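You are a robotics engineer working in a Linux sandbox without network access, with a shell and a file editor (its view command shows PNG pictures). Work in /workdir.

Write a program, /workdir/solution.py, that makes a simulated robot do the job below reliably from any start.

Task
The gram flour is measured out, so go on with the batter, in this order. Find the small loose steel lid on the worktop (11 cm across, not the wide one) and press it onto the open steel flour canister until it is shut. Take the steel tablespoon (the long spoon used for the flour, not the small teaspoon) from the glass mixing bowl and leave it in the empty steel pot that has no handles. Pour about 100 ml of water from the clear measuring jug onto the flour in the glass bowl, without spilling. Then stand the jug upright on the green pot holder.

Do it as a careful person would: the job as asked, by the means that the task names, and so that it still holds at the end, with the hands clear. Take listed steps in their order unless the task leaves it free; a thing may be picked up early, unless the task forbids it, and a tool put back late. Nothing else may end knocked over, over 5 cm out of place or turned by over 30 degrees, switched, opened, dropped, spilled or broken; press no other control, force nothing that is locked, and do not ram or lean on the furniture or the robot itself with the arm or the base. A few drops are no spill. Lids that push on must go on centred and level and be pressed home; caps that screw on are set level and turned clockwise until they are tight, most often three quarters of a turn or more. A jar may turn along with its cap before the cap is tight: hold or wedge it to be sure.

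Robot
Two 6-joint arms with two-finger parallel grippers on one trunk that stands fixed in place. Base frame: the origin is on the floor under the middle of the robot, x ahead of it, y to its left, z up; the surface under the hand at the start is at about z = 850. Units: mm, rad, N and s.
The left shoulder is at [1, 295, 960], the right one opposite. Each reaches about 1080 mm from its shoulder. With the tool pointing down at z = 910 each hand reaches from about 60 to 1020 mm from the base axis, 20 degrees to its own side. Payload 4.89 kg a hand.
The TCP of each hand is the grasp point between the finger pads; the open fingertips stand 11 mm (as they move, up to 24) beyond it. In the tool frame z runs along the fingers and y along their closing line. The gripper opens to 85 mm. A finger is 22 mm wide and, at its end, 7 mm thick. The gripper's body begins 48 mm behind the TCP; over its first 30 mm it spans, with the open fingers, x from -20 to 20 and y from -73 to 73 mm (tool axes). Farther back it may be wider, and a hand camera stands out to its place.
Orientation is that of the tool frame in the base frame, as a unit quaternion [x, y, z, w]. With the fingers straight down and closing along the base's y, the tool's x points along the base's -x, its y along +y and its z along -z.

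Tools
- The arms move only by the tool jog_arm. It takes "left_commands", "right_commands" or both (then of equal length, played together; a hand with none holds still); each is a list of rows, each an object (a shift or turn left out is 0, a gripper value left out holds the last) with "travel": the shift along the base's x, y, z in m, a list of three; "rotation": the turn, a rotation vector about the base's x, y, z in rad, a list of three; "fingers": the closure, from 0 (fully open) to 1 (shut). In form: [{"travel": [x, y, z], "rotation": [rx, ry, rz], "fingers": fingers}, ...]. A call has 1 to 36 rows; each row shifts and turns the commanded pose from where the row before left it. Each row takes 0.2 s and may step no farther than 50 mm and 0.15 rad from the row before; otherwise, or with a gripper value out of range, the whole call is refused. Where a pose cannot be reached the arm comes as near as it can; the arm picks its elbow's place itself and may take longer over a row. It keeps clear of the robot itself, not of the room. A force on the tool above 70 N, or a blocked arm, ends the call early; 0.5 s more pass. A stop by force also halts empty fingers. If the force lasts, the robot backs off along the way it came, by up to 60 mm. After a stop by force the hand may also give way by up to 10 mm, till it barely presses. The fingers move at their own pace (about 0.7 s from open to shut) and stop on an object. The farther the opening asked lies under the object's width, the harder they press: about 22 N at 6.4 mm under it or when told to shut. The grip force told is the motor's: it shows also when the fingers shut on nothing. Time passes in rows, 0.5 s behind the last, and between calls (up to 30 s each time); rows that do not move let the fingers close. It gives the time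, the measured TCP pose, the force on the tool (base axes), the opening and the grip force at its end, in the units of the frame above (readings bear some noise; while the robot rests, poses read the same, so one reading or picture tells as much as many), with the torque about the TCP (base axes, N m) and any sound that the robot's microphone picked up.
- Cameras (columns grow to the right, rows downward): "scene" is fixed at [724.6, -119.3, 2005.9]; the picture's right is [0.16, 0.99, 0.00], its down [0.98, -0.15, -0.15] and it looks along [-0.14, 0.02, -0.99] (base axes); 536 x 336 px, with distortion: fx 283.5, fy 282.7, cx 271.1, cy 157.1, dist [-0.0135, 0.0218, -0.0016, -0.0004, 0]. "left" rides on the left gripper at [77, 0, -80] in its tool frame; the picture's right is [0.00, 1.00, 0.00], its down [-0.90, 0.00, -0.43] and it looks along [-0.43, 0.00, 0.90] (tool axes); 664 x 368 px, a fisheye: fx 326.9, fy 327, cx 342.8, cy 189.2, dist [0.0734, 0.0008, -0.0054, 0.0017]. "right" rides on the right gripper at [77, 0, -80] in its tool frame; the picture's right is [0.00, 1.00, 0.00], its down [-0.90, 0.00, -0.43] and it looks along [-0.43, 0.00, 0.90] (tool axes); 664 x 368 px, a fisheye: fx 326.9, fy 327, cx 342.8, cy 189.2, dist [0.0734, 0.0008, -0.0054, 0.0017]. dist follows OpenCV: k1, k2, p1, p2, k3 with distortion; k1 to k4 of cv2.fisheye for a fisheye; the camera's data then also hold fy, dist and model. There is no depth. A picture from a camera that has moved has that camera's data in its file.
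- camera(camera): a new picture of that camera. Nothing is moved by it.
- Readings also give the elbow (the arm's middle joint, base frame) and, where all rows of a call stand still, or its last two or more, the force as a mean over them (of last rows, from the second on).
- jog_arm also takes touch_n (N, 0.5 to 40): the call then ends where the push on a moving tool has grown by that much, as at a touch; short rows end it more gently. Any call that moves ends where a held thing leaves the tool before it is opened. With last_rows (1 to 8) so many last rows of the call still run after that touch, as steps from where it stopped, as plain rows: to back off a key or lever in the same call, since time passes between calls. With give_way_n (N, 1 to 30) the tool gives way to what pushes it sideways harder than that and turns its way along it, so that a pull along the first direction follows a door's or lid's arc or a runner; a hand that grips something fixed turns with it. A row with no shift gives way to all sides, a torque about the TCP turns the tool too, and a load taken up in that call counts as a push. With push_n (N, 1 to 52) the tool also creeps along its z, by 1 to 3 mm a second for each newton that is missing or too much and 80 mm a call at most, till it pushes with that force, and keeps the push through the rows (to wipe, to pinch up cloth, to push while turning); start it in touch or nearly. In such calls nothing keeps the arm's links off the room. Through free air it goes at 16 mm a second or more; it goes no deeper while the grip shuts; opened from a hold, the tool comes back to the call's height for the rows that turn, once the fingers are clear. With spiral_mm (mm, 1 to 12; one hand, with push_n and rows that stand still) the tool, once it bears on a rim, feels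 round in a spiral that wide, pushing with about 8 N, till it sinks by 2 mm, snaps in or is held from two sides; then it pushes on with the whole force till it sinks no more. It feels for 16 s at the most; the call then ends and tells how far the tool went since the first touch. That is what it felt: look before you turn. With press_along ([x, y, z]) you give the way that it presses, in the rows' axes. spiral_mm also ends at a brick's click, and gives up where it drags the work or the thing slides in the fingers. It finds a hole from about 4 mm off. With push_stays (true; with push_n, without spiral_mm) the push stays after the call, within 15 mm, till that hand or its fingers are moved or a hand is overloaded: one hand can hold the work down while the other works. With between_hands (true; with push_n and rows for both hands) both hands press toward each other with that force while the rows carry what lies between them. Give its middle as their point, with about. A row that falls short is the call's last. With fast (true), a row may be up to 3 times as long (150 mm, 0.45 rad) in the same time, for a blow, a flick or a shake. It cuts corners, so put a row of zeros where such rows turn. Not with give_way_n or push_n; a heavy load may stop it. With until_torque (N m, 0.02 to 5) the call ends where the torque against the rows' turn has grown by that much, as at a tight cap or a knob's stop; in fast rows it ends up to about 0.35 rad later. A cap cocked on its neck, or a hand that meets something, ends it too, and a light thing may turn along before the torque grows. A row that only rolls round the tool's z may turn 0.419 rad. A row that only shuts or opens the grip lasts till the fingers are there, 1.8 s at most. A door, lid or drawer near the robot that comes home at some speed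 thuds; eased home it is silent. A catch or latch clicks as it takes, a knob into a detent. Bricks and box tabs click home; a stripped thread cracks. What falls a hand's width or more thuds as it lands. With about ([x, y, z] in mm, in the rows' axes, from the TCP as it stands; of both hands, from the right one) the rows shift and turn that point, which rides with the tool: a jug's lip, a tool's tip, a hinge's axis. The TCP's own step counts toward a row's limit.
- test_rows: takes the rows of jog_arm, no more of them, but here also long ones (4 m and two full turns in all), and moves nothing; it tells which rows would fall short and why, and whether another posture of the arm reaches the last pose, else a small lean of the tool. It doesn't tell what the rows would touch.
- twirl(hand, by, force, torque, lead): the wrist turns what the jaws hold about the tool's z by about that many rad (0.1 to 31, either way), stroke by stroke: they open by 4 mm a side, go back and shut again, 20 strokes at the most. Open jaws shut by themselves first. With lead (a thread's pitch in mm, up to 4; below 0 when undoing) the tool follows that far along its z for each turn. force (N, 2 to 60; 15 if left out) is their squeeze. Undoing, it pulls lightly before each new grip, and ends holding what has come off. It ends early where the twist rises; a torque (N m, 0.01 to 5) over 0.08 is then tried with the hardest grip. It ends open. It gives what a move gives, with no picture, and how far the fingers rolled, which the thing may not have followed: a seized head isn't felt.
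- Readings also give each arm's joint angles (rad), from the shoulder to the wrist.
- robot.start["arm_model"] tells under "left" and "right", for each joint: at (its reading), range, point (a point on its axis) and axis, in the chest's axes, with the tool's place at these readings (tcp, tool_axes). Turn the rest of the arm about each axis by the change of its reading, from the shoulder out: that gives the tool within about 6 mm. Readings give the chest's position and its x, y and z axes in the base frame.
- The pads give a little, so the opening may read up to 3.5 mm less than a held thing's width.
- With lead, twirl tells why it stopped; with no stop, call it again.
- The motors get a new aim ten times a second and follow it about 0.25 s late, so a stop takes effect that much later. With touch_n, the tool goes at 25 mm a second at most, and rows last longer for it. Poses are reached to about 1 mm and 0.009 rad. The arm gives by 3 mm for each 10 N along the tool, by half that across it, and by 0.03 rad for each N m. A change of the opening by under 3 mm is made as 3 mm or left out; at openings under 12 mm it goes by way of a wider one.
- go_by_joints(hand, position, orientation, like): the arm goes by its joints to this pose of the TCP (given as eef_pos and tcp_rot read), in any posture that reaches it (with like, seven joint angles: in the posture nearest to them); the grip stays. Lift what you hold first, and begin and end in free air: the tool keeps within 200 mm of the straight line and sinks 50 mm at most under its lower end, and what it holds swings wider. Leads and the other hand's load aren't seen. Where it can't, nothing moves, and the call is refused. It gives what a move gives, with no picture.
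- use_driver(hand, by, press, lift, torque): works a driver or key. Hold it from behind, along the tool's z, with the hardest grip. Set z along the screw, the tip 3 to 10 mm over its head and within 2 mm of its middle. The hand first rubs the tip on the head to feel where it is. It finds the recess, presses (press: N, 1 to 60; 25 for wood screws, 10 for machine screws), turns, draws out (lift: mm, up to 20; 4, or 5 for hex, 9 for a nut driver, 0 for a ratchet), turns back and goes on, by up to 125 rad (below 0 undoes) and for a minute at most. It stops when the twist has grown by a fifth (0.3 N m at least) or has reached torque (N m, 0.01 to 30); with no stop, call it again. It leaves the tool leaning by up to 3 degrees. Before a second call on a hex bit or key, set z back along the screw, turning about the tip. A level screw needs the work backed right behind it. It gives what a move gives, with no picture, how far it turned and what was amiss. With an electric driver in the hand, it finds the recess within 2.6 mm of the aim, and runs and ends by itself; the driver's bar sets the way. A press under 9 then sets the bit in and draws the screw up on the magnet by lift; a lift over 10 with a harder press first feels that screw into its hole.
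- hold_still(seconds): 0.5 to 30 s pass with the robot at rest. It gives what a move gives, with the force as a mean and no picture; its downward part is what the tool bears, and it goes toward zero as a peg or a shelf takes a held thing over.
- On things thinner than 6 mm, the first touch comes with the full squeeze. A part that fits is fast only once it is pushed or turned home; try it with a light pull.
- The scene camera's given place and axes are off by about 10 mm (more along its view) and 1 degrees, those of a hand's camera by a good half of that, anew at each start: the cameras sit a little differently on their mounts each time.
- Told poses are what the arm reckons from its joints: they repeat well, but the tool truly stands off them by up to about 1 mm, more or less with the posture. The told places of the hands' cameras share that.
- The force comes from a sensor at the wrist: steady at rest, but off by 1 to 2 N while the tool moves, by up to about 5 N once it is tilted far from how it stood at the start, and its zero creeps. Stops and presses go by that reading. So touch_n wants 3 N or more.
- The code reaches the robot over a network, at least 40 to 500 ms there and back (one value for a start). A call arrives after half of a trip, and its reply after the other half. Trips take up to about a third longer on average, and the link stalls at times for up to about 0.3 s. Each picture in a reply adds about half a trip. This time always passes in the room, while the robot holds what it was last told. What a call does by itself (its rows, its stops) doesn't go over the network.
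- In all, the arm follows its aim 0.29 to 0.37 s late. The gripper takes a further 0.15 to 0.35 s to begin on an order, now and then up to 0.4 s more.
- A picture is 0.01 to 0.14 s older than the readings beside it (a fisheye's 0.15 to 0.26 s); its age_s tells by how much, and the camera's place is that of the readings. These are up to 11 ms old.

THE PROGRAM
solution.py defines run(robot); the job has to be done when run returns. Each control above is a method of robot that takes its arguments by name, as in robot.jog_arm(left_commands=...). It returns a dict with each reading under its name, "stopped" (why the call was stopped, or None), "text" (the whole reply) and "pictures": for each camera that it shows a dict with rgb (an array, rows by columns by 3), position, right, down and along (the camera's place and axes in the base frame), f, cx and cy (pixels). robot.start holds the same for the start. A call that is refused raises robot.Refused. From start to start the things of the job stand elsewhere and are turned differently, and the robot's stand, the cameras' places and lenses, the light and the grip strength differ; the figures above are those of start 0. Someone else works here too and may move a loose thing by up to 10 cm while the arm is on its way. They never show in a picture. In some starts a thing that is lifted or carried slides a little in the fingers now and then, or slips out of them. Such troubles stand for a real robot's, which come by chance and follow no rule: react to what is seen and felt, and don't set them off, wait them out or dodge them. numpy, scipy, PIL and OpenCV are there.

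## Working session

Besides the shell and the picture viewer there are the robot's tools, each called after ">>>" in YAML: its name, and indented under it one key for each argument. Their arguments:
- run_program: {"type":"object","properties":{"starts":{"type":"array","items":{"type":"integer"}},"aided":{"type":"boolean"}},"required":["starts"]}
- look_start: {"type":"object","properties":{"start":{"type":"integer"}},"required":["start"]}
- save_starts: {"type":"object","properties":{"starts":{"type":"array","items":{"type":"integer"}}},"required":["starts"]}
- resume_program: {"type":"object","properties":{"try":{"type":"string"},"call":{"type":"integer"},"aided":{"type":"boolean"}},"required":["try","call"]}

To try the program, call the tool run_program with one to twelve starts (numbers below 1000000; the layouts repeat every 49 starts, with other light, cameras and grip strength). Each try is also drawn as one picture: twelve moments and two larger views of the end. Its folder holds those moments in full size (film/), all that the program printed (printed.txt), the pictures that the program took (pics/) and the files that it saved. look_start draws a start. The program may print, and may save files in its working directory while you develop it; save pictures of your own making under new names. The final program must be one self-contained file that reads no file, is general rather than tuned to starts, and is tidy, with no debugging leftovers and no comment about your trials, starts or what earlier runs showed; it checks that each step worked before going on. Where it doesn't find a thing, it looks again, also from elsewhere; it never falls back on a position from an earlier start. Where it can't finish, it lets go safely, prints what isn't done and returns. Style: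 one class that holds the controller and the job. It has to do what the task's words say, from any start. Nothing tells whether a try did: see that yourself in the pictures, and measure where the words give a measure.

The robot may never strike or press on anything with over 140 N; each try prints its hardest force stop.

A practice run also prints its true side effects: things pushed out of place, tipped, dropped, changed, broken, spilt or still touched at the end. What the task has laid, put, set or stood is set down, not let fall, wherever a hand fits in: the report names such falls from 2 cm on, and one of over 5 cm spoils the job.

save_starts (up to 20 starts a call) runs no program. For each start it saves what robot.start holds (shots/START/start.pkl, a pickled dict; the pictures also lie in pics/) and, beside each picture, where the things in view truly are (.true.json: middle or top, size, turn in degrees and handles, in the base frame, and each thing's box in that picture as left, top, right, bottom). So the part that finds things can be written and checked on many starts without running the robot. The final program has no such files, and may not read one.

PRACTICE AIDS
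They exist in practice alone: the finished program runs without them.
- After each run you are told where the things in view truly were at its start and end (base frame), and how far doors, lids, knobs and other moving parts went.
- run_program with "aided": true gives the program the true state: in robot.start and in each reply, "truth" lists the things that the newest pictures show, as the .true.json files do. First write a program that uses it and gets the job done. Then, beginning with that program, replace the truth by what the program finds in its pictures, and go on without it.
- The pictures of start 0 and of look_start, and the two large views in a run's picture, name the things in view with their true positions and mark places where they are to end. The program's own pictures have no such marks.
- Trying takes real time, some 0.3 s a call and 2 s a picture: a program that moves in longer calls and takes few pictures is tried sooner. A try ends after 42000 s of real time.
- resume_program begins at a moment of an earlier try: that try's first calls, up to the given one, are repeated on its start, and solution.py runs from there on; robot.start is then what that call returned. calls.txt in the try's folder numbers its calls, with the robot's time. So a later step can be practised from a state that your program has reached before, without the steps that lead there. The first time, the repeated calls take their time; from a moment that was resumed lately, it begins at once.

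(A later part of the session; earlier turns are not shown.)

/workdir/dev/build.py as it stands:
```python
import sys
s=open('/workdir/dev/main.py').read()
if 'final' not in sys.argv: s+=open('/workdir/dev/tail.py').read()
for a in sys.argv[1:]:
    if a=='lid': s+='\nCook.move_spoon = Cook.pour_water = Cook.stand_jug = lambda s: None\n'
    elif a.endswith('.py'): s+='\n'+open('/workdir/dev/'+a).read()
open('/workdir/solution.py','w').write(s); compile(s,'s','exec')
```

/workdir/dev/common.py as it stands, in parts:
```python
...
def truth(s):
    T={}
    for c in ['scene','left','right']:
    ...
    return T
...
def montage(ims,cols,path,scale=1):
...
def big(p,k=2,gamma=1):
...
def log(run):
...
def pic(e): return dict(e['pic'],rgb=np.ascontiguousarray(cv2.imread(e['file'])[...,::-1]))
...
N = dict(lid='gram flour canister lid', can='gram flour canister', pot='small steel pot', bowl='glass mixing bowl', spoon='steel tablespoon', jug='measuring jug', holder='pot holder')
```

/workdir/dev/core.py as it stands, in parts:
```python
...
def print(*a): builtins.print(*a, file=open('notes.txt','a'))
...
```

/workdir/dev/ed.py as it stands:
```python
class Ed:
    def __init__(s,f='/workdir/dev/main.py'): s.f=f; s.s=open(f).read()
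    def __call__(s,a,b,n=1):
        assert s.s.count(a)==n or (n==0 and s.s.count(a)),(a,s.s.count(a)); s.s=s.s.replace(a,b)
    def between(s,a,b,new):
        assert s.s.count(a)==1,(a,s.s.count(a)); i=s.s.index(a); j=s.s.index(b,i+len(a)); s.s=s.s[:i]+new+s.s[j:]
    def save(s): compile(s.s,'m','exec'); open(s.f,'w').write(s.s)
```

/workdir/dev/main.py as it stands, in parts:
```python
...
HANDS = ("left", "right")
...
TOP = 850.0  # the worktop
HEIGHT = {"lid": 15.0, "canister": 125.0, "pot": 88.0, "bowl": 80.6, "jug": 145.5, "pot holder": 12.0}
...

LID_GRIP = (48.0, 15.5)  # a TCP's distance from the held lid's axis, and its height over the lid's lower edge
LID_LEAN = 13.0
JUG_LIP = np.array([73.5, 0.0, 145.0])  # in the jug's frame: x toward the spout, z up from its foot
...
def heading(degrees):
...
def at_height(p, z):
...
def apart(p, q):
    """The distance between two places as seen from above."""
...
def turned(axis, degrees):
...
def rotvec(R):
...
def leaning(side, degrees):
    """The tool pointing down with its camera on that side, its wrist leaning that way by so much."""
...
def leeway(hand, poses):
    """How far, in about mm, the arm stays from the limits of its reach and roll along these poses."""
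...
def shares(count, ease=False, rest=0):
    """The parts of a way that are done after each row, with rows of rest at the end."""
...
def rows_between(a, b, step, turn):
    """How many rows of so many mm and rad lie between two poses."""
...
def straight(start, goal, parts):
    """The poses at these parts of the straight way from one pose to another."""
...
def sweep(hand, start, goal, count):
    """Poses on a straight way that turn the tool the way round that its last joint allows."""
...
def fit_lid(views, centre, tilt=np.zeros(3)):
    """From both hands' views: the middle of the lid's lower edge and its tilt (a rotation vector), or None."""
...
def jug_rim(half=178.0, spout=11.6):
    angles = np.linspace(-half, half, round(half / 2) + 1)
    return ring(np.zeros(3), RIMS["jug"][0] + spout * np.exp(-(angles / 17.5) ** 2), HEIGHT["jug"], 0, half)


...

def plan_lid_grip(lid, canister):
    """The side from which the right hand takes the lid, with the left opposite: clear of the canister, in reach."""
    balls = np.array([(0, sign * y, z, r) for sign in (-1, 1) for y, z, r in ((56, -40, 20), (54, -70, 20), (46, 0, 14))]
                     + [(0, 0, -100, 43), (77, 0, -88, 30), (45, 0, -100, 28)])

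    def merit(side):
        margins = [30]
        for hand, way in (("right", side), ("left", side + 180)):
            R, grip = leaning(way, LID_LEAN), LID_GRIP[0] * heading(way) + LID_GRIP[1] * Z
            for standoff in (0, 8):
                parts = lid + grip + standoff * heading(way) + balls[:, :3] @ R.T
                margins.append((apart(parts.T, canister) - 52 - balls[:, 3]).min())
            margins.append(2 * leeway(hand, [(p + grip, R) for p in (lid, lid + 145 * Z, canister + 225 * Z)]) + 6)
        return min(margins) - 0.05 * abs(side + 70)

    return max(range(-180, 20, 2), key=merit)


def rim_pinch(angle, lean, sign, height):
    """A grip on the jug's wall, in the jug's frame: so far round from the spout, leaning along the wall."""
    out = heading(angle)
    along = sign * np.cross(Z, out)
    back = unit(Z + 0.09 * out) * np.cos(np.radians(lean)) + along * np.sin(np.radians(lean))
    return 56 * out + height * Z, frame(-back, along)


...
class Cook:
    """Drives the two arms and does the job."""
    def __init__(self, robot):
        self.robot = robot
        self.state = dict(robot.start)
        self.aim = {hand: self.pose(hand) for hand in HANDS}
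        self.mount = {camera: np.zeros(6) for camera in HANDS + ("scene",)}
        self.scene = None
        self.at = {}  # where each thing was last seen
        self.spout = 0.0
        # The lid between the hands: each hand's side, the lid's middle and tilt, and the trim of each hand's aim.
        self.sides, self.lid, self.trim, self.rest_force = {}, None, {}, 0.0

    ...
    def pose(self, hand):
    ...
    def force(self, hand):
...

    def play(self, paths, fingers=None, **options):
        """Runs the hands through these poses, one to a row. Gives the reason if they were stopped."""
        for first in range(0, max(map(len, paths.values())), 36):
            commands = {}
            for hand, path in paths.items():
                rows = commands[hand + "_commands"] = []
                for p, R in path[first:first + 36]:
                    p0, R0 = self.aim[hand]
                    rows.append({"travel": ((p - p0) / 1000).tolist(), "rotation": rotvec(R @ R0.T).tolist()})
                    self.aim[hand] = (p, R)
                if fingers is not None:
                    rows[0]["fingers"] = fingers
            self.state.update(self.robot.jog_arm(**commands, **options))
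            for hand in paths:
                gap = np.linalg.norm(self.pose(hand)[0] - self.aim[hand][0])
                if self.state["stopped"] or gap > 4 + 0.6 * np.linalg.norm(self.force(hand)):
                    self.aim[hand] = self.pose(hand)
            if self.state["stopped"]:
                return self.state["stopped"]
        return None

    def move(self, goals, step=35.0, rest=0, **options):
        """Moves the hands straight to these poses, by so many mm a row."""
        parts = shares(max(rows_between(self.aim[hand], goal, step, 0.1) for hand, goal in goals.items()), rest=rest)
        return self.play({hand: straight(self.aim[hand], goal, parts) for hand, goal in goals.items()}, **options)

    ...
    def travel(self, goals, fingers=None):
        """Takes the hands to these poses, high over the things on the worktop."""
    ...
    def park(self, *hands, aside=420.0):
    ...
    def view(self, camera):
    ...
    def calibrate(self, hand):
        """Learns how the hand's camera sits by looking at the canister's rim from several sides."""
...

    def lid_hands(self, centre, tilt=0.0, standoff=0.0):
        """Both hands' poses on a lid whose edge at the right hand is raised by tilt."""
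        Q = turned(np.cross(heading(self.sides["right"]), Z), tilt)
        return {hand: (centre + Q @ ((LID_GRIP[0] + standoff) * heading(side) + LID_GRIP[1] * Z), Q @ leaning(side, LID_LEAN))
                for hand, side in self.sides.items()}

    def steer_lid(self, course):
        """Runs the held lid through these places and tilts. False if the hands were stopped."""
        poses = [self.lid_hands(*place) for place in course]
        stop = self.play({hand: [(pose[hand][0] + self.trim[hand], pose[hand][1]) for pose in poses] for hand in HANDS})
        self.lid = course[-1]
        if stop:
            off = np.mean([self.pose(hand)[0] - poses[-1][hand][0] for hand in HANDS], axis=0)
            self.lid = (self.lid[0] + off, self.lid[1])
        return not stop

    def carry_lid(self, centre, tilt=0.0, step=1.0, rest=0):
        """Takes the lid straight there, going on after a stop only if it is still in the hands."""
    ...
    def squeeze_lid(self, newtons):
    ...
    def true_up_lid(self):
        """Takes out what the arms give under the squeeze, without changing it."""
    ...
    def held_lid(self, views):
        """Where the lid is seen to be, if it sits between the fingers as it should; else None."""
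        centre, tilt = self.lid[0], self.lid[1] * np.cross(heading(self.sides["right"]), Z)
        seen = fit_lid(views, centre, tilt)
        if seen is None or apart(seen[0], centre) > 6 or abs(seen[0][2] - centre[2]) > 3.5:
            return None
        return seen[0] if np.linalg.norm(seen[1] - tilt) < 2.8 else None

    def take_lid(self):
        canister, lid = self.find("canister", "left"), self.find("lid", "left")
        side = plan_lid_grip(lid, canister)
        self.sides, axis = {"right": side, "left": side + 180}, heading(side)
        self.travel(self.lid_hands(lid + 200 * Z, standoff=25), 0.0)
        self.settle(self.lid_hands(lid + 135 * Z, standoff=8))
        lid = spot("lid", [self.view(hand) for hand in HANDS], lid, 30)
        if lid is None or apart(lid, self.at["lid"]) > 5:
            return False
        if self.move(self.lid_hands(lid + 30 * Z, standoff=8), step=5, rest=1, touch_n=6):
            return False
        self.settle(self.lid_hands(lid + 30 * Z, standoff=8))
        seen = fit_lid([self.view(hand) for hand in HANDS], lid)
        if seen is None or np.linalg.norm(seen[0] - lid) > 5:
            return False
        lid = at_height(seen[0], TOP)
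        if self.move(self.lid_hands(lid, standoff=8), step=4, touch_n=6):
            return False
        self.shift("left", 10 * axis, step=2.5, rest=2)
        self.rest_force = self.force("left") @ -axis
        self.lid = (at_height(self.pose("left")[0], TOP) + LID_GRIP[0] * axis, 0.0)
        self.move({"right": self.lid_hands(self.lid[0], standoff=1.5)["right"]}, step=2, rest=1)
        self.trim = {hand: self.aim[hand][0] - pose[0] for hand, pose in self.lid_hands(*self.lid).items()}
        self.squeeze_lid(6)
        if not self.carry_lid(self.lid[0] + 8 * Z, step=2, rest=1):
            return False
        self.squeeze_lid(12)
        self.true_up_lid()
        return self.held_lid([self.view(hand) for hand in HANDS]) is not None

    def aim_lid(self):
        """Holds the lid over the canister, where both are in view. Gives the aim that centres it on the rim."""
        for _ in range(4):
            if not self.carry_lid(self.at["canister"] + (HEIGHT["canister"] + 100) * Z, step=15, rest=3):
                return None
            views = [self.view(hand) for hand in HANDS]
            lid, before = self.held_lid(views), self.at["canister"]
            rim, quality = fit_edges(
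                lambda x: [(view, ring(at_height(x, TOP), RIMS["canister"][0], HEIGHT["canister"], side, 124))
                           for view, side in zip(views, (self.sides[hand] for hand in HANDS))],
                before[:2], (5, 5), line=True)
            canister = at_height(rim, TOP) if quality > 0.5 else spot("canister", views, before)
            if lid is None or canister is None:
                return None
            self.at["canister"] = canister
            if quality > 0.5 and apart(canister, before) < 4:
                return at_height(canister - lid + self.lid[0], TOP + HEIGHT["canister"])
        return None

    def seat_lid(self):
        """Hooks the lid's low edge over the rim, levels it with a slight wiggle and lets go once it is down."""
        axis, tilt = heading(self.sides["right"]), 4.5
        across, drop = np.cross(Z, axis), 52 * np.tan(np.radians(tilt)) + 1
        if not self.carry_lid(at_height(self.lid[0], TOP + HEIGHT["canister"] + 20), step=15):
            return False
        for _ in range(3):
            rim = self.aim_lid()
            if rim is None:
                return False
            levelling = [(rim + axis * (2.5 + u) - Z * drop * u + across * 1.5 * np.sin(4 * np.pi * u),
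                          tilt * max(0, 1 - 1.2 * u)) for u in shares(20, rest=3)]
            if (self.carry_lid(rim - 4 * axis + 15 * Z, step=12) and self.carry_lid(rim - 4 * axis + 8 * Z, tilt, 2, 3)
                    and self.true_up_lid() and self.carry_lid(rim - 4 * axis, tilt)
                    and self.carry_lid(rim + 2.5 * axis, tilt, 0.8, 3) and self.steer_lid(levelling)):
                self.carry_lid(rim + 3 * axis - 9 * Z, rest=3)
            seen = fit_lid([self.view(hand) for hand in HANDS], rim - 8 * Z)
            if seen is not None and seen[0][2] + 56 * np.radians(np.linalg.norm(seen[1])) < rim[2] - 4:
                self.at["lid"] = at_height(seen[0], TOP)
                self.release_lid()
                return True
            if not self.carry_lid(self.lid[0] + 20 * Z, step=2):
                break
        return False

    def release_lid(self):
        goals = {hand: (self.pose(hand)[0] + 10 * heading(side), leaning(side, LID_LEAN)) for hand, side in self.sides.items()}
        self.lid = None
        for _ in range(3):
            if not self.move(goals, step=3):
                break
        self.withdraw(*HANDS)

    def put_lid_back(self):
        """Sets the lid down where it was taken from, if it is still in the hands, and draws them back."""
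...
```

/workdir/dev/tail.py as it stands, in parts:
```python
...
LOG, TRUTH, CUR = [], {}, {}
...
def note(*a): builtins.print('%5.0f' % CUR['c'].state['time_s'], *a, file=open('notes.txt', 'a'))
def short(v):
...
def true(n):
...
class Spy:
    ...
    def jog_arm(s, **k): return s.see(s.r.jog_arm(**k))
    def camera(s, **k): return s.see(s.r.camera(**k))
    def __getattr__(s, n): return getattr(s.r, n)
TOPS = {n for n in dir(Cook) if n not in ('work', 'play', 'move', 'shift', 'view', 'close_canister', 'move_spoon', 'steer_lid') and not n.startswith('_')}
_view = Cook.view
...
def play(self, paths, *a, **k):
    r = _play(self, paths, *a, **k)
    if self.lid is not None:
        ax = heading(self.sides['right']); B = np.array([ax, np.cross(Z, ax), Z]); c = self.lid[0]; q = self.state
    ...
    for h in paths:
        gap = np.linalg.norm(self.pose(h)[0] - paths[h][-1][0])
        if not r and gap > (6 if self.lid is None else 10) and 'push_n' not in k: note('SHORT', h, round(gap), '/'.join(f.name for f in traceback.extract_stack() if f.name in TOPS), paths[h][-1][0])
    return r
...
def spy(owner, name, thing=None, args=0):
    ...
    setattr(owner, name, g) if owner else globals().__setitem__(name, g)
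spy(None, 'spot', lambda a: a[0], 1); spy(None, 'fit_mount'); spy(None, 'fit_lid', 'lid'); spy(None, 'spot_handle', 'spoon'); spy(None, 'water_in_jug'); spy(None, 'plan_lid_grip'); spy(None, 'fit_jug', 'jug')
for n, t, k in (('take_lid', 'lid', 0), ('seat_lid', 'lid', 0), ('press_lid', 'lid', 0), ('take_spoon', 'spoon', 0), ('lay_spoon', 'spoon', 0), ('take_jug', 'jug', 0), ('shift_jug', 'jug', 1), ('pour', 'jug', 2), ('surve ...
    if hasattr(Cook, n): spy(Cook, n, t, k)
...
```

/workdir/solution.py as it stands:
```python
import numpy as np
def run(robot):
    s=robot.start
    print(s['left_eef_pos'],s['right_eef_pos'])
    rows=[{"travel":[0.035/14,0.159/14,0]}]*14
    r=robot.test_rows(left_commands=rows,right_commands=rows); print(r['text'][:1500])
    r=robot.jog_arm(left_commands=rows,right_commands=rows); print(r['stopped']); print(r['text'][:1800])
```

```bash
cd /workdir/dev
python3 - <<'E'
from ed import Ed
rep=Ed()
rep('LID_GRIP = (48.0, 15.5)','LID_GRIP = (48.0, 15.5)')
rep('LID_LEAN = 13.0','LID_LEAN = 16.0  # of each hand, away from the other\nLID_TILT = 8.0  # at which the lid is hooked over the rim')
rep.between('def plan_lid_grip(lid, canister):','def rim_pinch(','''def lid_hands(side, centre, tilt=0.0, standoff=0.0):
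    """Both hands' poses on the lid: the right one on that side, the left one opposite and raised by tilt."""
    Q = turned(np.cross(Z, heading(side)), tilt)
    return {hand: (centre + Q @ ((LID_GRIP[0] + standoff) * heading(way) + LID_GRIP[1] * Z), Q @ leaning(way, LID_LEAN))
            for hand, way in (("right", side), ("left", side + 180))}


def lid_course(side, lid, canister, standoff):
    """The hands' poses at the corners of the lid's way to the canister."""
    rim = canister + HEIGHT["canister"] * Z
    return [lid_hands(side, *place, standoff) for place in
            ((lid + 150 * Z, 0), (lid, 0), (lid + 150 * Z, 0), (rim + 100 * Z, 0), (rim, LID_TILT), (rim, 0))]


def lid_sides(lid, canister):
    """The sides from which the right hand may take the lid, best first: clear of the canister and in reach."""
    balls = np.array([(0, sign * y, z, r) for sign in (-1, 1) for y, z, r in ((56, -40, 20), (54, -70, 20), (42, 0, 12))]
                     + [(0, 0, -100, 43), (77, 0, -88, 30), (45, 0, -100, 28)])

    def merit(side):
        room = min((apart((p + balls[:, :3] @ R.T).T, canister) - 52 - balls[:, 3]).min()
                   for standoff in (0, 8) for p, R in lid_hands(side, lid, 0, standoff).values())
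        reach = min(leeway(hand, [poses[hand] for poses in lid_course(side, lid, canister, 0)]) for hand in HANDS)
        return min(30, room, 2 * reach + 12) - 0.05 * abs(side + 70)

    return sorted(range(-180, 20, 3), key=merit, reverse=True)


''')
rep.between('    def play(self, paths','    def move(self','''    def rows(self, paths):
        """The commands that take the hands from where they are aimed through these poses."""
        return {hand + "_commands": [{"travel": ((p - p0) / 1000).tolist(), "rotation": rotvec(R @ R0.T).tolist()}
                                     for (p0, R0), (p, R) in zip([self.aim[hand]] + path, path)]
                for hand, path in paths.items()}

    def play(self, paths, fingers=None, **options):
        """Runs the hands through these poses, one to a row. Gives the reason if they did not get there."""
        stop = None
        while not stop and any(paths.values()):
            lead = shares(max(rows_between(self.aim[hand], path[0], 49, 0.145) for hand, path in paths.items()))
            paths = {hand: straight(self.aim[hand], path[0], lead) + path[1:] for hand, path in paths.items()}
            commands = self.rows({hand: path[:36] for hand, path in paths.items()})
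            if fingers is not None:
                for rows in commands.values():
                    rows[0]["fingers"] = fingers
            self.state.update(self.robot.jog_arm(**commands, **options))
            stop = self.state["stopped"]
            for hand, path in paths.items():
                self.aim[hand], paths[hand] = path[:36][-1], path[36:]
                gap = np.linalg.norm(self.pose(hand)[0] - self.aim[hand][0]) - 0.6 * np.linalg.norm(self.force(hand))
                if self.state["stopped"] or gap > 4:
                    self.aim[hand] = self.pose(hand)
                if gap > 15 and not stop and not paths[hand]:
                    stop = "out of reach"
        return stop

''')
rep('''        # The lid between the hands: each hand's side, the lid's middle and tilt, and the trim of each hand's aim.
        self.sides, self.lid, self.trim, self.rest_force = {}, None, {}, 0.0''','''        # The lid between the hands: each hand's side, the lid's middle and tilt, and the trim of each hand's aim.
        self.sides, self.lid, self.trim, self.rest_force = {}, None, {}, 0.0''')
rep.between('    def lid_hands(self','    def steer_lid(','''    def lid_hands(self, centre, tilt=0.0, standoff=0.0):
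        return lid_hands(self.sides["right"], centre, tilt, standoff)

    def choose_sides(self, lid, canister):
        """Picks the best grip on the lid with which the arms stay clear of each other all the way."""
        sides = lid_sides(lid, canister)

        def clear(side):
            course = lid_course(side, lid, canister, -4)
            paths = {hand: sweep(hand, self.aim[hand], course[0][hand], 12) + [poses[hand] for poses in course[1:]]
                     for hand in HANDS}
            return "would fall short" not in self.robot.test_rows(**self.rows(paths))["text"]

        side = next(filter(clear, sides[:25]), sides[0])
        self.sides = {"right": side, "left": side + 180}

''')
rep('''self.lid[1] * np.cross(heading(self.sides["right"]), Z)''','''self.lid[1] * np.cross(Z, heading(self.sides["right"]))''')
rep('''        side = plan_lid_grip(lid, canister)
        self.sides, axis = {"right": side, "left": side + 180}, heading(side)
        self.travel(self.lid_hands(lid + 200 * Z, standoff=25), 0.0)
''','''        self.choose_sides(lid, canister)
        axis = heading(self.sides["right"])
        self.travel(self.lid_hands(lid + 175 * Z, standoff=25), 0.0)
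''')
rep('self.squeeze_lid(12)','self.squeeze_lid(15)')
rep('''                return at_height(canister - lid + self.lid[0], TOP + HEIGHT["canister"])''','''                return canister + HEIGHT["canister"] * Z + self.lid[0] - lid''')
rep.between('    def seat_lid(self):','    def release_lid(','''    def hook_lid(self, rim):
        """Hooks the lid's low edge over the rim and levels it while drawing it along, so that the canister follows
        and stays centred. False if the lid is felt to bear on the rim."""
        def hooked(drawn, tilt=LID_TILT, depth=3.5):
            return rim + drawn * heading(self.sides["left"]) + (52 * np.sin(np.radians(tilt)) - depth) * Z, tilt

        def load():
            return sum(self.force(hand)[2] for hand in HANDS)

        if not (self.carry_lid(*hooked(-7, 0, -20), step=12) and self.carry_lid(*hooked(-7, depth=-6), step=2.5, rest=3)
                and self.true_up_lid()):
            return False
        free = load()
        self.carry_lid(*hooked(-7), step=1.5)
        for drawn in (4, 10):
            levelling = [hooked(drawn + 4 * u, LID_TILT * (1 - u), 3.5 + 1.5 * u) for u in shares(24, rest=3)]
            if self.carry_lid(*hooked(drawn), rest=1) and self.steer_lid(levelling) and load() < free + 4:
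                return self.carry_lid(*hooked(drawn + 3, 0, 9), rest=3)
            self.carry_lid(*hooked(drawn + 4, depth=2.5))
        return False

    def seat_lid(self):
        """Sets the lid on the canister and lets go once it is seen to be down over the rim all round."""
        if not self.carry_lid(at_height(self.lid[0], TOP + HEIGHT["canister"] + 20), step=15):
            return False
        for _ in range(3):
            rim = self.aim_lid()
            if rim is None:
                return False
            if self.hook_lid(rim):
                seen = fit_lid([self.view(hand) for hand in HANDS], self.lid[0])
                if seen is not None and seen[0][2] + 56 * np.radians(np.linalg.norm(seen[1])) < rim[2] - 3:
                    self.at["lid"] = at_height(seen[0], TOP)
                    self.release_lid()
                    return True
            self.at["canister"] = at_height(self.lid[0], TOP)
            if not self.carry_lid(self.lid[0] + 20 * Z, self.lid[1], step=2):
                break
        return False

''')
rep.save()
s=open('tail.py').read()
s=s.replace("spy(None, 'plan_lid_grip'); ","")
s=s.replace("('take_lid', 'lid', 0),","('take_lid', 'lid', 0), ('hook_lid', 'lid', 0),")
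s=s.replace("    def camera(s, **k)","    def test_rows(s, **k):\n        r = s.r.test_rows(**k); note('test', r['text'][:150]); return r\n    def camera(s, **k)")
s=s.replace("if not r and gap >","if r in (None, 'out of reach') and gap >")
s=s.replace("""        return r
    setattr(owner""","""        if name == 'take_lid': note('side', CUR['c'].sides['right'])
        return r
    setattr(owner""")
s=s.replace("if n not in ('work', 'play',","if n not in ('work', 'rows', 'play',")
open('tail.py','w').write(s)
E
cat > x2.py <<'E'
def close_canister(self):
    rng = np.random.default_rng(int(self.state['right_eef_pos'][0] * 10))
    self.calibrate("right"); self.park("right"); self.calibrate("left")
    k = 0
    for j in range(3):
        if k >= 6: break
        assert self.take_lid()
        axis = heading(self.sides["right"]); across = np.cross(Z, axis)
        self.carry_lid(at_height(self.lid[0], TOP + 145), step=15)
        while k < 6:
            rim = self.aim_lid()
            if rim is None: note('AIM NONE'); break
            k += 1
            err = rng.normal(size=3) * [1.3, 1.3, 0.5]
            r = self.hook_lid(rim + err[0] * axis + err[1] * across + err[2] * Z)
            seen = fit_lid([self.view(hand) for hand in HANDS], self.lid[0])
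            note('TRIAL', r, 'err', err, 'drawn %.0f' % ((self.lid[0] - rim) @ -axis), 'rimz %.1f' % rim[2], short(seen), true('lid'), true('canister'))
            self.at["canister"] = at_height(self.lid[0], TOP)
            self.carry_lid(self.lid[0] + 20 * Z, self.lid[1], step=2)
        self.put_lid_back(); self.park('right')
Cook.close_canister = close_canister
E
cat > v2.py <<'E'
from common import *
from main import *
out=[]
for s in range(49):
    T=truth(s); lid=at_height(np.array(T[N['bowl']]['centre'][:2])-[952,-81]+[490,310],850)
    if N['can'] not in T: continue
    can=at_height(T[N['can']]['centre'],850)
    side=lid_sides(lid,can)[0]
    balls = np.array([(0, sign * y, z, r) for sign in (-1, 1) for y, z, r in ((56, -40, 20), (54, -70, 20), (42, 0, 12))]+ [(0, 0, -100, 43), (77, 0, -88, 30), (45, 0, -100, 28)])
    room = min((apart((p + balls[:, :3] @ R.T).T, can) - 52 - balls[:, 3]).min() for standoff in (0, 8) for p, R in lid_hands(side, lid, 0, standoff).values())
    reach = min(leeway(hand, [poses[hand] for poses in lid_course(side, lid, can, 0)]) for hand in HANDS)
    out.append((s,side,round(apart(lid,can)),round(room),round(reach)))
print(sorted(out,key=lambda o:o[3])[:8]); print(sorted(out,key=lambda o:o[4])[:8]); print([o[1] for o in out])
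E
python3 v2.py; python3 build.py lid x2.py
```

```text
[(11, -45, 140, -3, -4), (47, -27, 134, 13, 0), (29, -156, 147, 14, 4), (6, -18, 139, 15, 6), (24, -15, 141, 15, 0), (10, -165, 144, 18, 1), (15, -165, 146, 18, 2), (13, -162, 143, 19, 4)]
[(11, -45, 140, -3, -4), (24, -15, 141, 15, 0), (47, -27, 134, 13, 0), (10, -165, 144, 18, 1), (9, -165, 149, 20, 2), (15, -165, 146, 18, 2), (30, -48, 158, 19, 2), (13, -162, 143, 19, 4)]
[-24, -66, -48, -45, -63, -60, -18, -36, -48, -165, -165, -45, -69, -162, -69, -165, -54, -57, -48, -51, -24, -21, -69, -69, -15, -69, -48, -36, -159, -156, -48, -69, -48, -39, -66, -69, -69, -33, -120, -102, -36, -69, -48, -156, -69, -63, -69, -27, -12]
```

>>> run_program:
  starts: [11,9,21,47,24,15]
  aided: true

```text
start 11: the program ran to its end; ended at 343 s after 149 calls; force stops 0; side effects: none; picture: runs/027_start11/film.png
truly, at the start (base frame, mm): gram flour canister middle [447.0, 227.0, 912.0], turned -88.0 degrees; steel tablespoon middle [918.0, -67.0, 905.0], turned -152.0 degrees; small steel pot middle [462.0, 27.0, 894.0], turned 17.0 degrees; measuring jug middle [848.0, -247.0, 922.0], turned -26.0 degrees; glass mixing bowl middle [952.0, -31.0, 890.0], turned -90.0 degrees; pot holder middle [431.0, -284.0, 856.0], turned 119.0 degrees; ladle middle [650.0, 0.0, 894.0], turned -86.0 degrees; gram flour canister lid middle [490.0, 360.0, 859.0], turned -90.0 degrees; chopped onion bowl middle [750.0, 200.0, 868.0], turned -90.0 degrees; spice box lid middle [695.0, 410.0, 857.0], turned -90.0 degrees; chopped coriander bowl middle [755.0, 10.0, 868.0], turned -90.0 degrees; teaspoon middle [500.0, 550.0, 857.0], turned -90.0 degrees; chopped green chilli bowl middle [745.0, 105.0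, 868.0], turned -90.0 degrees
truly, at the end (base frame, mm): gram flour canister middle [415.0, 262.0, 912.0], turned -90.0 degrees; steel tablespoon middle [918.0, -67.0, 905.0], turned -152.0 degrees; small steel pot middle [462.0, 27.0, 894.0], turned 17.0 degrees; measuring jug middle [848.0, -247.0, 922.0], turned -26.0 degrees; glass mixing bowl middle [952.0, -31.0, 890.0], turned -90.0 degrees; pot holder middle [431.0, -284.0, 856.0], turned 119.0 degrees
truly, parts that move: kitchen scale tare button slides from 0 (shut) to 2 (open) mm: -0 at the start, -0 to -0 on the way, -0 at the end; top brown cabinet drawer slides from 0 (shut) to 575 (open) mm: 0 at the start, 0 to 0 on the way, 0 at the end; second brown cabinet drawer slides from 0 (shut) to 575 (open) mm: 0 at the start, 0 to 0 on the way, 0 at the end

start 9: the program ran to its end; ended at 378 s after 199 calls; force stops 0; side effects: besan tin was pushed out of place; picture: runs/027_start9/film.png
truly, at the start (base frame, mm): gram flour canister middle [543.0, 161.0, 912.0], turned 148.0 degrees; steel tablespoon middle [968.0, -117.0, 905.0], turned -152.0 degrees; small steel pot middle [498.0, -53.0, 894.0], turned -37.0 degrees; measuring jug middle [855.0, -286.0, 922.0], turned 178.0 degrees; glass mixing bowl middle [1002.0, -81.0, 890.0], turned -90.0 degrees; pot holder middle [505.0, -359.0, 856.0], turned -177.0 degrees; gram flour canister lid middle [540.0, 310.0, 859.0], turned -90.0 degrees; ladle middle [700.0, -50.0, 894.0], turned -86.0 degrees; chopped onion bowl middle [800.0, 150.0, 868.0], turned -90.0 degrees; chopped green chilli bowl middle [795.0, 55.0, 868.0], turned -90.0 degrees; spice box lid middle [745.0, 360.0, 857.0], turned -90.0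 degrees; chopped coriander bowl middle [805.0, -40.0, 868.0], turned -90.0 degrees; teaspoon middle [550.0, 500.0, 857.0], turned -90.0 degrees
truly, at the end (base frame, mm): gram flour canister middle [629.0, 198.0, 912.0], turned 152.0 degrees; steel tablespoon middle [968.0, -117.0, 905.0], turned -152.0 degrees; small steel pot middle [498.0, -53.0, 894.0], turned -37.0 degrees; measuring jug middle [855.0, -286.0, 922.0], turned 178.0 degrees; glass mixing bowl middle [1002.0, -81.0, 890.0], turned -90.0 degrees; pot holder middle [505.0, -359.0, 856.0], turned -177.0 degrees
truly, parts that move: kitchen scale tare button slides from 0 (shut) to 2 (open) mm: -0 at the start, -0 to -0 on the way, -0 at the end

start 21: the program ran to its end; ended at 301 s after 149 calls; force stops 0; side effects: besan tin was pushed out of place; picture: runs/027_start21/film.png
truly, at the start (base frame, mm): gram flour canister middle [433.0, 92.0, 912.0], turned -149.0 degrees; steel tablespoon middle [868.0, -167.0, 905.0], turned -152.0 degrees; small steel pot middle [365.0, -103.0, 894.0], turned -123.0 degrees; measuring jug middle [690.0, -343.0, 922.0], turned -172.0 degrees; glass mixing bowl middle [902.0, -131.0, 890.0], turned -90.0 degrees; pot holder middle [368.0, -389.0, 856.0], turned -179.0 degrees; ladle middle [600.0, -100.0, 894.0], turned -86.0 degrees; chopped coriander bowl middle [705.0, -90.0, 868.0], turned -90.0 degrees; steel kadai pan middle [745.0, -640.0, 1036.0], turned -65.0 degrees; gram flour canister lid middle [440.0, 260.0, 859.0], turned -90.0 degrees; big burner knob middle [556.0, -640.0, 906.0], turned to 0.0 degrees (shut 0.0, open 170.0); skimmer middle [931.0, -520.0, 1237.0], turned -175.0 degrees; big burner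 pan support middle [745.0, -640.0, 964.0], turned -90.0 degrees; pot cupboard drawer middle [570.0, -340.0, 726.0], slid to 0.0 (shut 0.0, open 575.0)
truly, at the end (base frame, mm): gram flour canister middle [381.0, 113.0, 912.0], turned -157.0 degrees; steel tablespoon middle [868.0, -167.0, 905.0], turned -152.0 degrees; small steel pot middle [365.0, -103.0, 894.0], turned -123.0 degrees; measuring jug middle [690.0, -343.0, 922.0], turned -172.0 degrees; glass mixing bowl middle [902.0, -131.0, 890.0], turned -90.0 degrees; pot holder middle [368.0, -389.0, 856.0], turned -179.0 degrees
truly, parts that move: big burner knob turns from 0 (shut) to 170 (open) degrees: 0 at the start, 0 to 0 on the way, 0 at the end; pot cupboard drawer slides from 0 (shut) to 575 (open) mm: 0 at the start, 0 to 0 on the way, 0 at the end; kitchen scale tare button slides from 0 (shut) to 2 (open) mm: -0 at the start, -0 to -0 on the way, -0 at the end; top brown cabinet drawer slides from 0 (shut) to 575 (open) mm: 0 at the start, 0 to 0 on the way, 0 at the end; second brown cabinet drawer slides from 0 (shut) to 575 (open) mm: 0 at the start, 0 to 0 on the way, 0 at the end

start 47: the program ran to its end; ended at 64 s after 30 calls; force stops 0; side effects: none; picture: runs/027_start47/film.png
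truly, at the start (base frame, mm): gram flour canister middle [499.0, 132.0, 912.0], turned -90.0 degrees; steel tablespoon middle [968.0, -167.0, 905.0], turned -152.0 degrees; small steel pot middle [529.0, -63.0, 894.0], turned 65.0 degrees; measuring jug middle [905.0, -335.0, 922.0], turned -2.0 degrees; glass mixing bowl middle [1002.0, -131.0, 890.0], turned -90.0 degrees; pot holder middle [539.0, -420.0, 856.0], turned 87.0 degrees; ladle middle [700.0, -100.0, 894.0], turned -86.0 degrees
truly, at the end (base frame, mm): gram flour canister middle [499.0, 132.0, 912.0], turned -90.0 degrees; steel tablespoon middle [968.0, -167.0, 905.0], turned -152.0 degrees; small steel pot middle [529.0, -63.0, 894.0], turned 65.0 degrees; measuring jug middle [905.0, -335.0, 922.0], turned -2.0 degrees; glass mixing bowl middle [1002.0, -131.0, 890.0], turned -90.0 degrees; pot holder middle [539.0, -420.0, 856.0], turned 87.0 degrees
truly, parts that move: kitchen scale tare button slides from 0 (shut) to 2 (open) mm: -0 at the start, -0 to -0 on the way, -0 at the end
Stopped: the canister was not found. Not done: press the lid onto the canister; leave the tablespoon in the pot; pour 100 ml of water onto the flour; stand the jug on the pot holder.

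start 24: the program ran to its end; ended at 280 s after 153 calls; force stops 0; side effects: besan tin was pushed out of place; picture: runs/027_start24/film.png
truly, at the start (base frame, mm): gram flour canister middle [434.0, 169.0, 912.0], turned -90.0 degrees; steel tablespoon middle [868.0, -117.0, 905.0], turned -152.0 degrees; small steel pot middle [385.0, -11.0, 894.0], turned 37.0 degrees; measuring jug middle [793.0, -299.0, 922.0], turned 87.0 degrees; glass mixing bowl middle [902.0, -81.0, 890.0], turned -90.0 degrees; pot holder middle [389.0, -272.0, 856.0], turned 126.0 degrees; chopped onion bowl middle [700.0, 150.0, 868.0], turned -90.0 degrees; gram flour canister lid middle [440.0, 310.0, 859.0], turned -90.0 degrees; chopped green chilli bowl middle [695.0, 55.0, 868.0], turned -90.0 degrees; spice box lid middle [645.0, 360.0, 857.0], turned -90.0 degrees; chopped coriander bowl middle [705.0, -40.0, 868.0], turned -90.0 degrees; ladle middle [600.0, -50.0, 894.0], turned -86.0 degrees; coriander powder cup middle [822.0, 313.0, 868.0], turned -90.0 degrees
truly, at the end (base frame, mm): gram flour canister middle [382.0, 193.0, 912.0], turned -87.0 degrees; steel tablespoon middle [868.0, -117.0, 905.0], turned -152.0 degrees; small steel pot middle [385.0, -11.0, 894.0], turned 37.0 degrees; measuring jug middle [793.0, -299.0, 922.0], turned 87.0 degrees; glass mixing bowl middle [902.0, -81.0, 890.0], turned -90.0 degrees; pot holder middle [389.0, -272.0, 856.0], turned 126.0 degrees
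truly, parts that move: kitchen scale tare button slides from 0 (shut) to 2 (open) mm: -0 at the start, -0 to -0 on the way, -0 at the end; top brown cabinet drawer slides from 0 (shut) to 575 (open) mm: 0 at the start, 0 to 0 on the way, 0 at the end; second brown cabinet drawer slides from 0 (shut) to 575 (open) mm: 0 at the start, 0 to 0 on the way, 0 at the end

start 15: the program ran to its end; ended at 305 s after 149 calls; force stops 0; side effects: none; picture: runs/027_start15/film.png
truly, at the start (base frame, mm): gram flour canister middle [545.0, 164.0, 912.0], turned 97.0 degrees; steel tablespoon middle [968.0, -117.0, 905.0], turned -152.0 degrees; small steel pot middle [525.0, -35.0, 894.0], turned 100.0 degrees; measuring jug middle [853.0, -292.0, 922.0], turned 0.0 degrees; glass mixing bowl middle [1002.0, -81.0, 890.0], turned -90.0 degrees; pot holder middle [520.0, -277.0, 856.0], turned -9.0 degrees; ladle middle [700.0, -50.0, 894.0], turned -86.0 degrees; gram flour canister lid middle [540.0, 310.0, 859.0], turned -90.0 degrees
truly, at the end (base frame, mm): gram flour canister middle [575.0, 185.0, 912.0], turned 92.0 degrees; steel tablespoon middle [968.0, -117.0, 905.0], turned -152.0 degrees; small steel pot middle [525.0, -35.0, 894.0], turned 100.0 degrees; measuring jug middle [853.0, -292.0, 922.0], turned 0.0 degrees; glass mixing bowl middle [1002.0, -81.0, 890.0], turned -90.0 degrees; pot holder middle [520.0, -277.0, 856.0], turned -9.0 degrees
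truly, parts that move: kitchen scale tare button slides from 0 (shut) to 2 (open) mm: -0 at the start, -0 to -0 on the way, -0 at the end
```

```bash
cd /workdir; for s in 11 9 21 47 24 15; do echo == $s; grep -E "TRIAL|AIM|STOP|SHORT|side|test|take_lid" runs/027_start$s/notes.txt | cut -c1-190; head -3 runs/027_start$s/printed.txt; done
```

```text
== 11
   73 test every row is in reach
  116 > take_lid #22  = True T[493, 358, 868] y-90 t0  
  116 side -45
  148 TRIAL True err [2.2 1.4 0.4] drawn 5 rimz 973.2 ([445.1 231.4 966.1] [-1.6 -1.3  0. ]) T[444, 233, 974] y-90 t2 T[444, 232, 912] y-90 t0
  180 TRIAL True err [-0.8 -0.8  0.2] drawn 8 rimz 973.7 ([438.5 236.7 966.9] [-1.  -0.4  0. ]) T[437, 238, 975] y-90 t0 T[438, 238, 912] y-90 t0
  212 TRIAL True err [ 1.1  0.4 -0.5] drawn 6 rimz 973.2 ([435.4 242.8 964.9] [-1.1 -0.7  0. ]) T[434, 244, 973] y-90 t1 T[434, 244, 912] y-90 t0
  244 TRIAL True err [-2.7 -1.8  0. ] drawn 10 rimz 974.4 ([427.3 249.1 966.6] [-0.8 -0.3  0. ]) T[426, 251, 975] y-90 t0 T[426, 250, 912] y-90 t0
  276 TRIAL True err [ 0.2 -0.1 -0.5] drawn 7 rimz 973.9 ([422.2 254.8 965.8] [-1.3 -0.7  0. ]) T[421, 256, 974] y-90 t1 T[421, 256, 912] y-90 t0
  308 TRIAL True err [-1.  -0.7  0.4] drawn 8 rimz 973.6 ([415.8 261.2 966.1] [-0.5  0.   0. ]) T[415, 263, 974] y-90 t0 T[415, 262, 912] y-90 t0
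  330 SHORT left 14 put_lid_back/release_lid/withdraw [ 409.4  442.2 1070.7]
  330 SHORT right 24 put_lid_back/release_lid/withdraw [ 571.5  283.6 1072.5]
  332 SHORT left 7 put_lid_back/release_lid/withdraw [ 409.4  442.2 1070.7]
  332 SHORT right 20 put_lid_back/release_lid/withdraw [ 571.5  283.6 1072.5]
  333 SHORT right 17 put_lid_back/release_lid/withdraw [ 571.5  283.6 1072.5]
== 9
   59 test every row is in reach
   92 > take_lid #22  = True T[538, 311, 868] y-90 t1  
   92 side -165
  131 TRIAL False err [-1.7  0.5  0.2] drawn 16 rimz 973.2 None T[557, 166, 987] y-89 t12 T[566, 169, 920] y149 t7
  170 TRIAL False err [0.2 0.2 0.3] drawn 14 rimz 972.2 ([588.8 172.8 976.1] [-1.5 -1.9  0. ]) T[585, 174, 989] y-89 t11 T[593, 177, 921] y147 t6
  176 AIM NONE
  190 SHORT right 8 put_lid_back/release_lid [484.6 299.2 865.9]
  193 SHORT left 6 put_lid_back/release_lid/withdraw [ 656.8  347.9 1071.9]
  193 SHORT right 9 put_lid_back/release_lid/withdraw [ 426.2  292.7 1072. ]
  209 test every row is in reach
  242 > take_lid #46  = True T[540, 317, 868] y-95 t0  
  242 side -153
  269 TRIAL True err [-0.5 -0.4  1.1] drawn 7 rimz 973.1 ([607.9 185.6 967.2] [-0.2  0.4  0. ]) T[608, 185, 975] y-95 t1 T[609, 184, 912] y150 t0
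  295 TRIAL True err [-1.1  0.9  0.7] drawn 8 rimz 974.2 ([616.3 188.5 966.7] [-0.   0.2  0. ]) T[617, 188, 975] y-96 t0 T[617, 187, 912] y152 t0
  322 TRIAL True err [ 1.6 -0.8  0.2] drawn 5 rimz 974.6 ([621.7 192.  965.9] [ 0.8 -0.   0. ]) T[622, 191, 975] y-96 t2 T[621, 190, 912] y152 t0
  348 TRIAL True err [-2.6 -3.4 -0.5] drawn 10 rimz 974.9 ([628.  199.2 966.7] [0.  0.5 0. ]) T[628, 198, 975] y-96 t1 T[629, 198, 912] y152 t0
== 21
   62 test every row is in reach
  102 > take_lid #22  = True T[440, 260, 868] y-90 t0  
  102 side -21
  131 TRIAL True err [ 0.2  1.2 -0. ] drawn 7 rimz 972.5 ([425.8  96.4 965.2] [0.6 0.2 0. ]) T[426, 96, 973] y-90 t0 T[426, 97, 912] y-152 t0
  159 TRIAL True err [-0.6  1.5  0.5] drawn 8 rimz 973.3 ([417.5 100.8 967. ] [0.8 0.3 0. ]) T[418, 101, 975] y-90 t0 T[417, 101, 912] y-155 t0
  187 TRIAL True err [ 0.7 -1.3  0.2] drawn 6 rimz 972.7 ([408.9 101.3 965.9] [0.4 0.7 0. ]) T[409, 101, 973] y-90 t0 T[409, 102, 912] y-155 t0
  215 TRIAL True err [-1.9  0.5 -0.2] drawn 9 rimz 973.7 ([398.1 105.8 966.5] [0.6 0.7 0. ]) T[399, 105, 974] y-90 t0 T[399, 105, 912] y-157 t0
  243 TRIAL True err [-0.7 -0.  -0.5] drawn 8 rimz 973.4 ([389.  107.3 965.9] [0.8 0.5 0. ]) T[390, 107, 974] y-90 t0 T[389, 107, 912] y-157 t0
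  268 SHORT right 10 hook_lid [416.2  94.6 988.1]
  271 TRIAL True err [-2.3  1.9 -0.2] drawn 9 rimz 973.4 ([381.6 113.6 966.5] [1. 0. 0.]) T[382, 113, 974] y-89 t0 T[381, 113, 912] y-157 t0
  277 SHORT right 10 put_lid_back/carry_lid [ 417.1   94.3 1020. ]
== 47
Stopped: the canister was not found. Not done: press the lid onto the canister; leave the tablespoon in the pot; pour 100 ml of water onto the flour; stand the jug on the pot holder.
== 24
   57 test every row is in reach
   92 > take_lid #22  = True T[442, 310, 868] y-89 t0  
   92 side -18
  118 TRIAL True err [-3.4  0.1 -0.4] drawn 10 rimz 972.9 ([422.1 174.1 964.9] [ 0.5 -0.1  0. ]) T[422, 174, 973] y-89 t0 T[422, 174, 912] y-89 t0
  144 TRIAL True err [ 1.3 -0.9  0.2] drawn 6 rimz 973.7 ([415.7 175.7 966.3] [0.8 0.  0. ]) T[415, 175, 975] y-88 t0 T[415, 175, 912] y-88 t0
  170 TRIAL True err [-0.2  2.1 -0.5] drawn 7 rimz 973.4 ([409.2 180.4 965.8] [0.8 0.2 0. ]) T[409, 180, 974] y-88 t1 T[409, 180, 912] y-88 t0
  196 TRIAL True err [-2.5  1.   0. ] drawn 10 rimz 973.7 ([399.9 185.4 966.2] [ 1.  -0.2  0. ]) T[399, 185, 974] y-88 t1 T[399, 185, 912] y-88 t0
  222 TRIAL True err [-0.6  0.6  0.2] drawn 8 rimz 973.4 ([391.5 189.4 965.9] [1.  0.5 0. ]) T[391, 189, 974] y-88 t1 T[391, 189, 912] y-88 t0
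  248 TRIAL True err [-3.2  0.7 -0.6] drawn 10 rimz 973.6 ([382.8 193.6 965.9] [1.2 0.1 0. ]) T[382, 193, 974] y-87 t1 T[382, 193, 912] y-87 t0
  262 SHORT left 7 put_lid_back/release_lid [384.4 329.1 868.2]
  265 SHORT left 42 put_lid_back/release_lid/withdraw [ 323.   346.  1071.8]
  265 SHORT right 51 put_lid_back/release_lid/withdraw [ 551.7  278.3 1071.8]
  266 SHORT left 31 put_lid_back/release_lid/withdraw [ 323.   346.  1071.8]
  266 SHORT right 46 put_lid_back/release_lid/withdraw [ 551.7  278.3 1071.8]
  267 SHORT left 24 put_lid_back/release_lid/withdraw [ 323.   346.  1071.8]
  267 SHORT right 43 put_lid_back/release_lid/withdraw [ 551.7  278.3 1071.8]
  268 SHORT right 45 park/withdraw [ 549.9  273.4 1078.2]
  269 SHORT right 38 park/withdraw [ 549.9  273.4 1078.2]
  270 SHORT right 33 park/withdraw [ 549.9  273.4 1078.2]
== 15
   64 test every row is in reach
  102 > take_lid #22  = True T[539, 309, 867] y-88 t2  
  102 side -165
  131 TRIAL True err [-1.6 -0.6  0.1] drawn 9 rimz 975.3 ([550.9 164.7 967.1] [0.4 0.8 0. ]) T[551, 167, 976] y-88 t1 T[551, 167, 913] y97 t0
  160 TRIAL True err [ 0.2  0.7 -0.3] drawn 7 rimz 974.5 ([557.3 167.2 965.4] [-0.3  0.7  0. ]) T[557, 169, 974] y-88 t1 T[557, 170, 912] y95 t0
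  188 TRIAL True err [-1.  -2.   0.2] drawn 8 rimz 974.3 ([562.5 171.7 965.6] [-0.1  0.5  0. ]) T[562, 174, 974] y-88 t1 T[562, 174, 912] y94 t0
  207 SHORT left 10 hook_lid/carry_lid [600.4 181.7 997.8]
  213 SHORT left 11 hook_lid [606.8 183.4 982.5]
  216 TRIAL True err [-0.6 -0.8  0.3] drawn 8 rimz 975.3 ([565.2 173.1 965.5] [-0.3  1.3  0. ]) T[565, 175, 974] y-88 t2 T[565, 176, 912] y92 t0
  244 TRIAL True err [ 1.1 -1.7  0.2] drawn 6 rimz 976.4 ([572.5 180.5 967.1] [ 0.9 -0.6  0. ]) T[571, 182, 977] y-88 t2 T[571, 182, 912] y92 t0
  272 TRIAL True err [ 1.6 -1.4 -0.1] drawn 5 rimz 974.9 ([575.1 182.8 966.5] [-0.2  0.7  0. ]) T[575, 185, 975] y-88 t2 T[575, 185, 912] y92 t0
  289 SHORT right 7 put_lid_back/release_lid [486.5 294.4 867.5]
  289 STOP put_lid_back/release_lid/withdraw stopped in row 15 (left hand): the arm was blocked (arm near t z 1053.8 1052.9 w85.2
  294 SHORT right 8 put_lid_back/release_lid/withdraw [ 427.   286.7 1071.3]
```

```bash
cd /workdir; sed -n 9,32p runs/027_start9/lid.txt | cut -c1-128; grep -h STOP runs/027_start15/notes.txt; cat runs/027_start47/notes.txt | cut -c1-110 | head -8; ls runs/027_start47/pics | head -5
```

```text
   96 carry_lid z858 t0.0 L [-48.   -0.5 152.1] R [ 47.4   0.3 153.2] F [-15.4  -2.8  -1.7] [16.1  3.9  0.9] w 86.0 86.0 g 0.5 1
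  100 carry_lid z995 t0.0 L [-14.2 145.   94.9] R [ 81.1 145.9  96.8] F [-15.2  -2.6  -1.5] [16.6  2.2  0.6] w 86.0 86.0 g 0.4 0
  103 carry_lid z1075 t0.0 L [-43.1   1.5 -67. ] R [ 52.    2.1 -65.4] F [-14.   -2.1  -0.9] [15.1  3.3  1.6] w 86.0 86.0 g 0.5 
  105 carry_lid z993 t0.0 L [-45.8  -0.7  16.4] R [48.1  0.3  2. ] F [-14.8  -2.3   2.5] [16.3  3.6 -2. ] w 86.0 86.0 g 0.1 0.8 
  106 true_up_l z987 t8.0 L [-45.6  -0.2  21.5] R [49.   0.4  7.9] F [-14.9  -3.2   2.6] [15.8  4.2 -1.2] w 86.0 86.0 g 0.3 0.3 
  108 carry_lid z987 t8.0 L [-45.4  -0.5  12.1] R [48.8 -0.2 -2. ] F [-14.4  -3.1   2.4] [15.7  4.7 -1.3] w 86.0 86.0 g 0.1 0.7 
  112 carry_lid z977 t8.0 L [-57.   -0.5  21. ] R [37.3 -0.1  8. ] F [-13.9  -4.4   1.8] [16.5  5.5 -1. ] w 86.0 86.5 g 0.4 0.9 
  118 hook_lid  z977 t8.0 L [-52.9  -1.2   8.1] R [42.8 -1.2  7.6] F [-10.4  -4.9   6.2] [14.3  5.8  2.6] w 86.0 86.0 g 0.5 0.2 
  120 carry_lid z968 t0.0 L [-46.1  -1.1  30.7] R [47.8 -1.1 16.7] F [-14.   -4.8   0.2] [16.   5.7 -3. ] w 86.0 86.0 g 0.7 0.7 
  122 carry_lid z978 t8.0 L [-48.   -1.7  19.9] R [46.5 -1.5  5.9] F [-13.5  -4.6  -0.2] [15.3  5.7 -1.9] w 86.0 86.0 g 0.1 0.6 
  128 hook_lid  z977 t8.0 L [-52.5  -2.    8.2] R [42.9 -1.8  6.4] F [-10.6  -4.8   4.7] [13.5  7.5  3.1] w 86.0 86.0 g 0.6 0.5 
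  131 carry_lid z968 t0.0 L [-46.2  -1.6  30.6] R [48.2 -1.7 15.5] F [-11.5  -6.   -0.9] [12.9  7.  -2.2] w 86.0 86.0 g 0.7 0.6 
  134 carry_lid z978 t8.0 L [-46.2  -1.8  41.9] R [48.1 -1.9 27.1] F [-11.6  -7.3   1.5] [13.   8.4 -2.1] w 86.0 86.0 g 0.3 0.1 
  137 carry_lid z998 t8.0 L [-49.1  -1.8  91. ] R [46.6 -1.8 91.8] F [-12.3  -5.4  -1.1] [14.   6.9  0.5] w 86.0 86.0 g 0.3 1.2 
  139 carry_lid z1075 t0.0 L [-66.5  -5.2  13.7] R [29.2 -5.4 15.5] F [-11.3  -6.3  -0.7] [13.6  7.3  0.7] w 86.0 86.0 g 0.9 0.0
  142 carry_lid z1075 t0.0 L [-40.1   1.6 -67.8] R [ 55.3   1.3 -67.8] F [-10.6  -5.9  -0.9] [12.6  7.1  0.8] w 86.0 86.0 g 0.8 
  144 carry_lid z993 t0.0 L [-46.5  -1.9  15.3] R [48.  -2.   0.3] F [-11.6  -5.9   1.3] [13.9  7.3 -1.4] w 86.0 86.0 g 0.0 1.3 
  146 true_up_l z986 t8.0 L [-45.8  -0.6  21.4] R [48.6 -0.6  8.7] F [-12.4  -6.9   1.9] [13.5  7.2 -1.5] w 86.0 86.0 g 0.4 0.4 
  148 carry_lid z986 t8.0 L [-45.3  -0.1  11.9] R [49.3  0.1 -0.9] F [-11.3  -6.6   1.8] [13.5  7.  -0.8] w 86.0 86.0 g 0.5 1.0 
  151 carry_lid z976 t8.0 L [-57.   -0.4  21. ] R [37.5 -0.7  8.3] F [-11.6  -6.5   1. ] [14.2  6.6  0.4] w 86.0 86.0 g 0.2 1.4 
  157 hook_lid  z976 t8.0 L [-52.6  -1.    8.7] R [42.8 -1.6  8. ] F [-9.1 -7.7  5.2] [13.3  8.2  2.4] w 86.0 86.0 g 0.9 0.7 
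  160 carry_lid z968 t0.0 L [-46.5  -1.   30.4] R [48.1 -1.7 17.8] F [-10.7  -6.7  -1. ] [11.9  7.8 -2. ] w 86.0 86.0 g 0.6 0.7 
  162 carry_lid z977 t8.0 L [-48.3  -1.1  20.3] R [46.3 -1.9  6.6] F [-10.   -6.3  -1.1] [12.4  7.  -1.6] w 86.0 86.0 g 0.0 0.5 
  168 hook_lid  z976 t8.0 L [-52.7  -1.6   8.6] R [43.  -2.5  7.5] F [-7.3 -7.3  3.2] [12.4  9.2  2.2] w 85.6 86.0 g 0.1 0.9 
  289 STOP put_lid_back/release_lid/withdraw stopped in row 15 (left hand): the arm was blocked (arm near t z 1053.8 1052.9 w85.2
    5 > survey #0 (230) = None   
   10   spot #1 (canister) = None T[499, 132, 912] y-90 t0  
   12   spot #2 (canister) = None T[499, 132, 912] y-90 t0  
   17   spot #3 (canister) = None T[499, 132, 912] y-90 t0  
   25 > survey #4 (230) = None   
   29   spot #5 (canister) = None T[499, 132, 912] y-90 t0  
   32   spot #6 (canister) = None T[499, 132, 912] y-90 t0  
   36   spot #7 (canister) = None T[499, 132, 912] y-90 t0  
000_left.json
000_left.png
000_right.json
000_right.png
000_scene.json
```

```bash
cd /workdir/dev; cat > v3.py <<'E'
from common import *
L=log('027_start47')
montage([big(pic(L[i]),1,0.7) for i in (0,1,2,5)],2,'/workdir/viz/a.png')
E
python3 v3.py
```

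```text
(no output)
```

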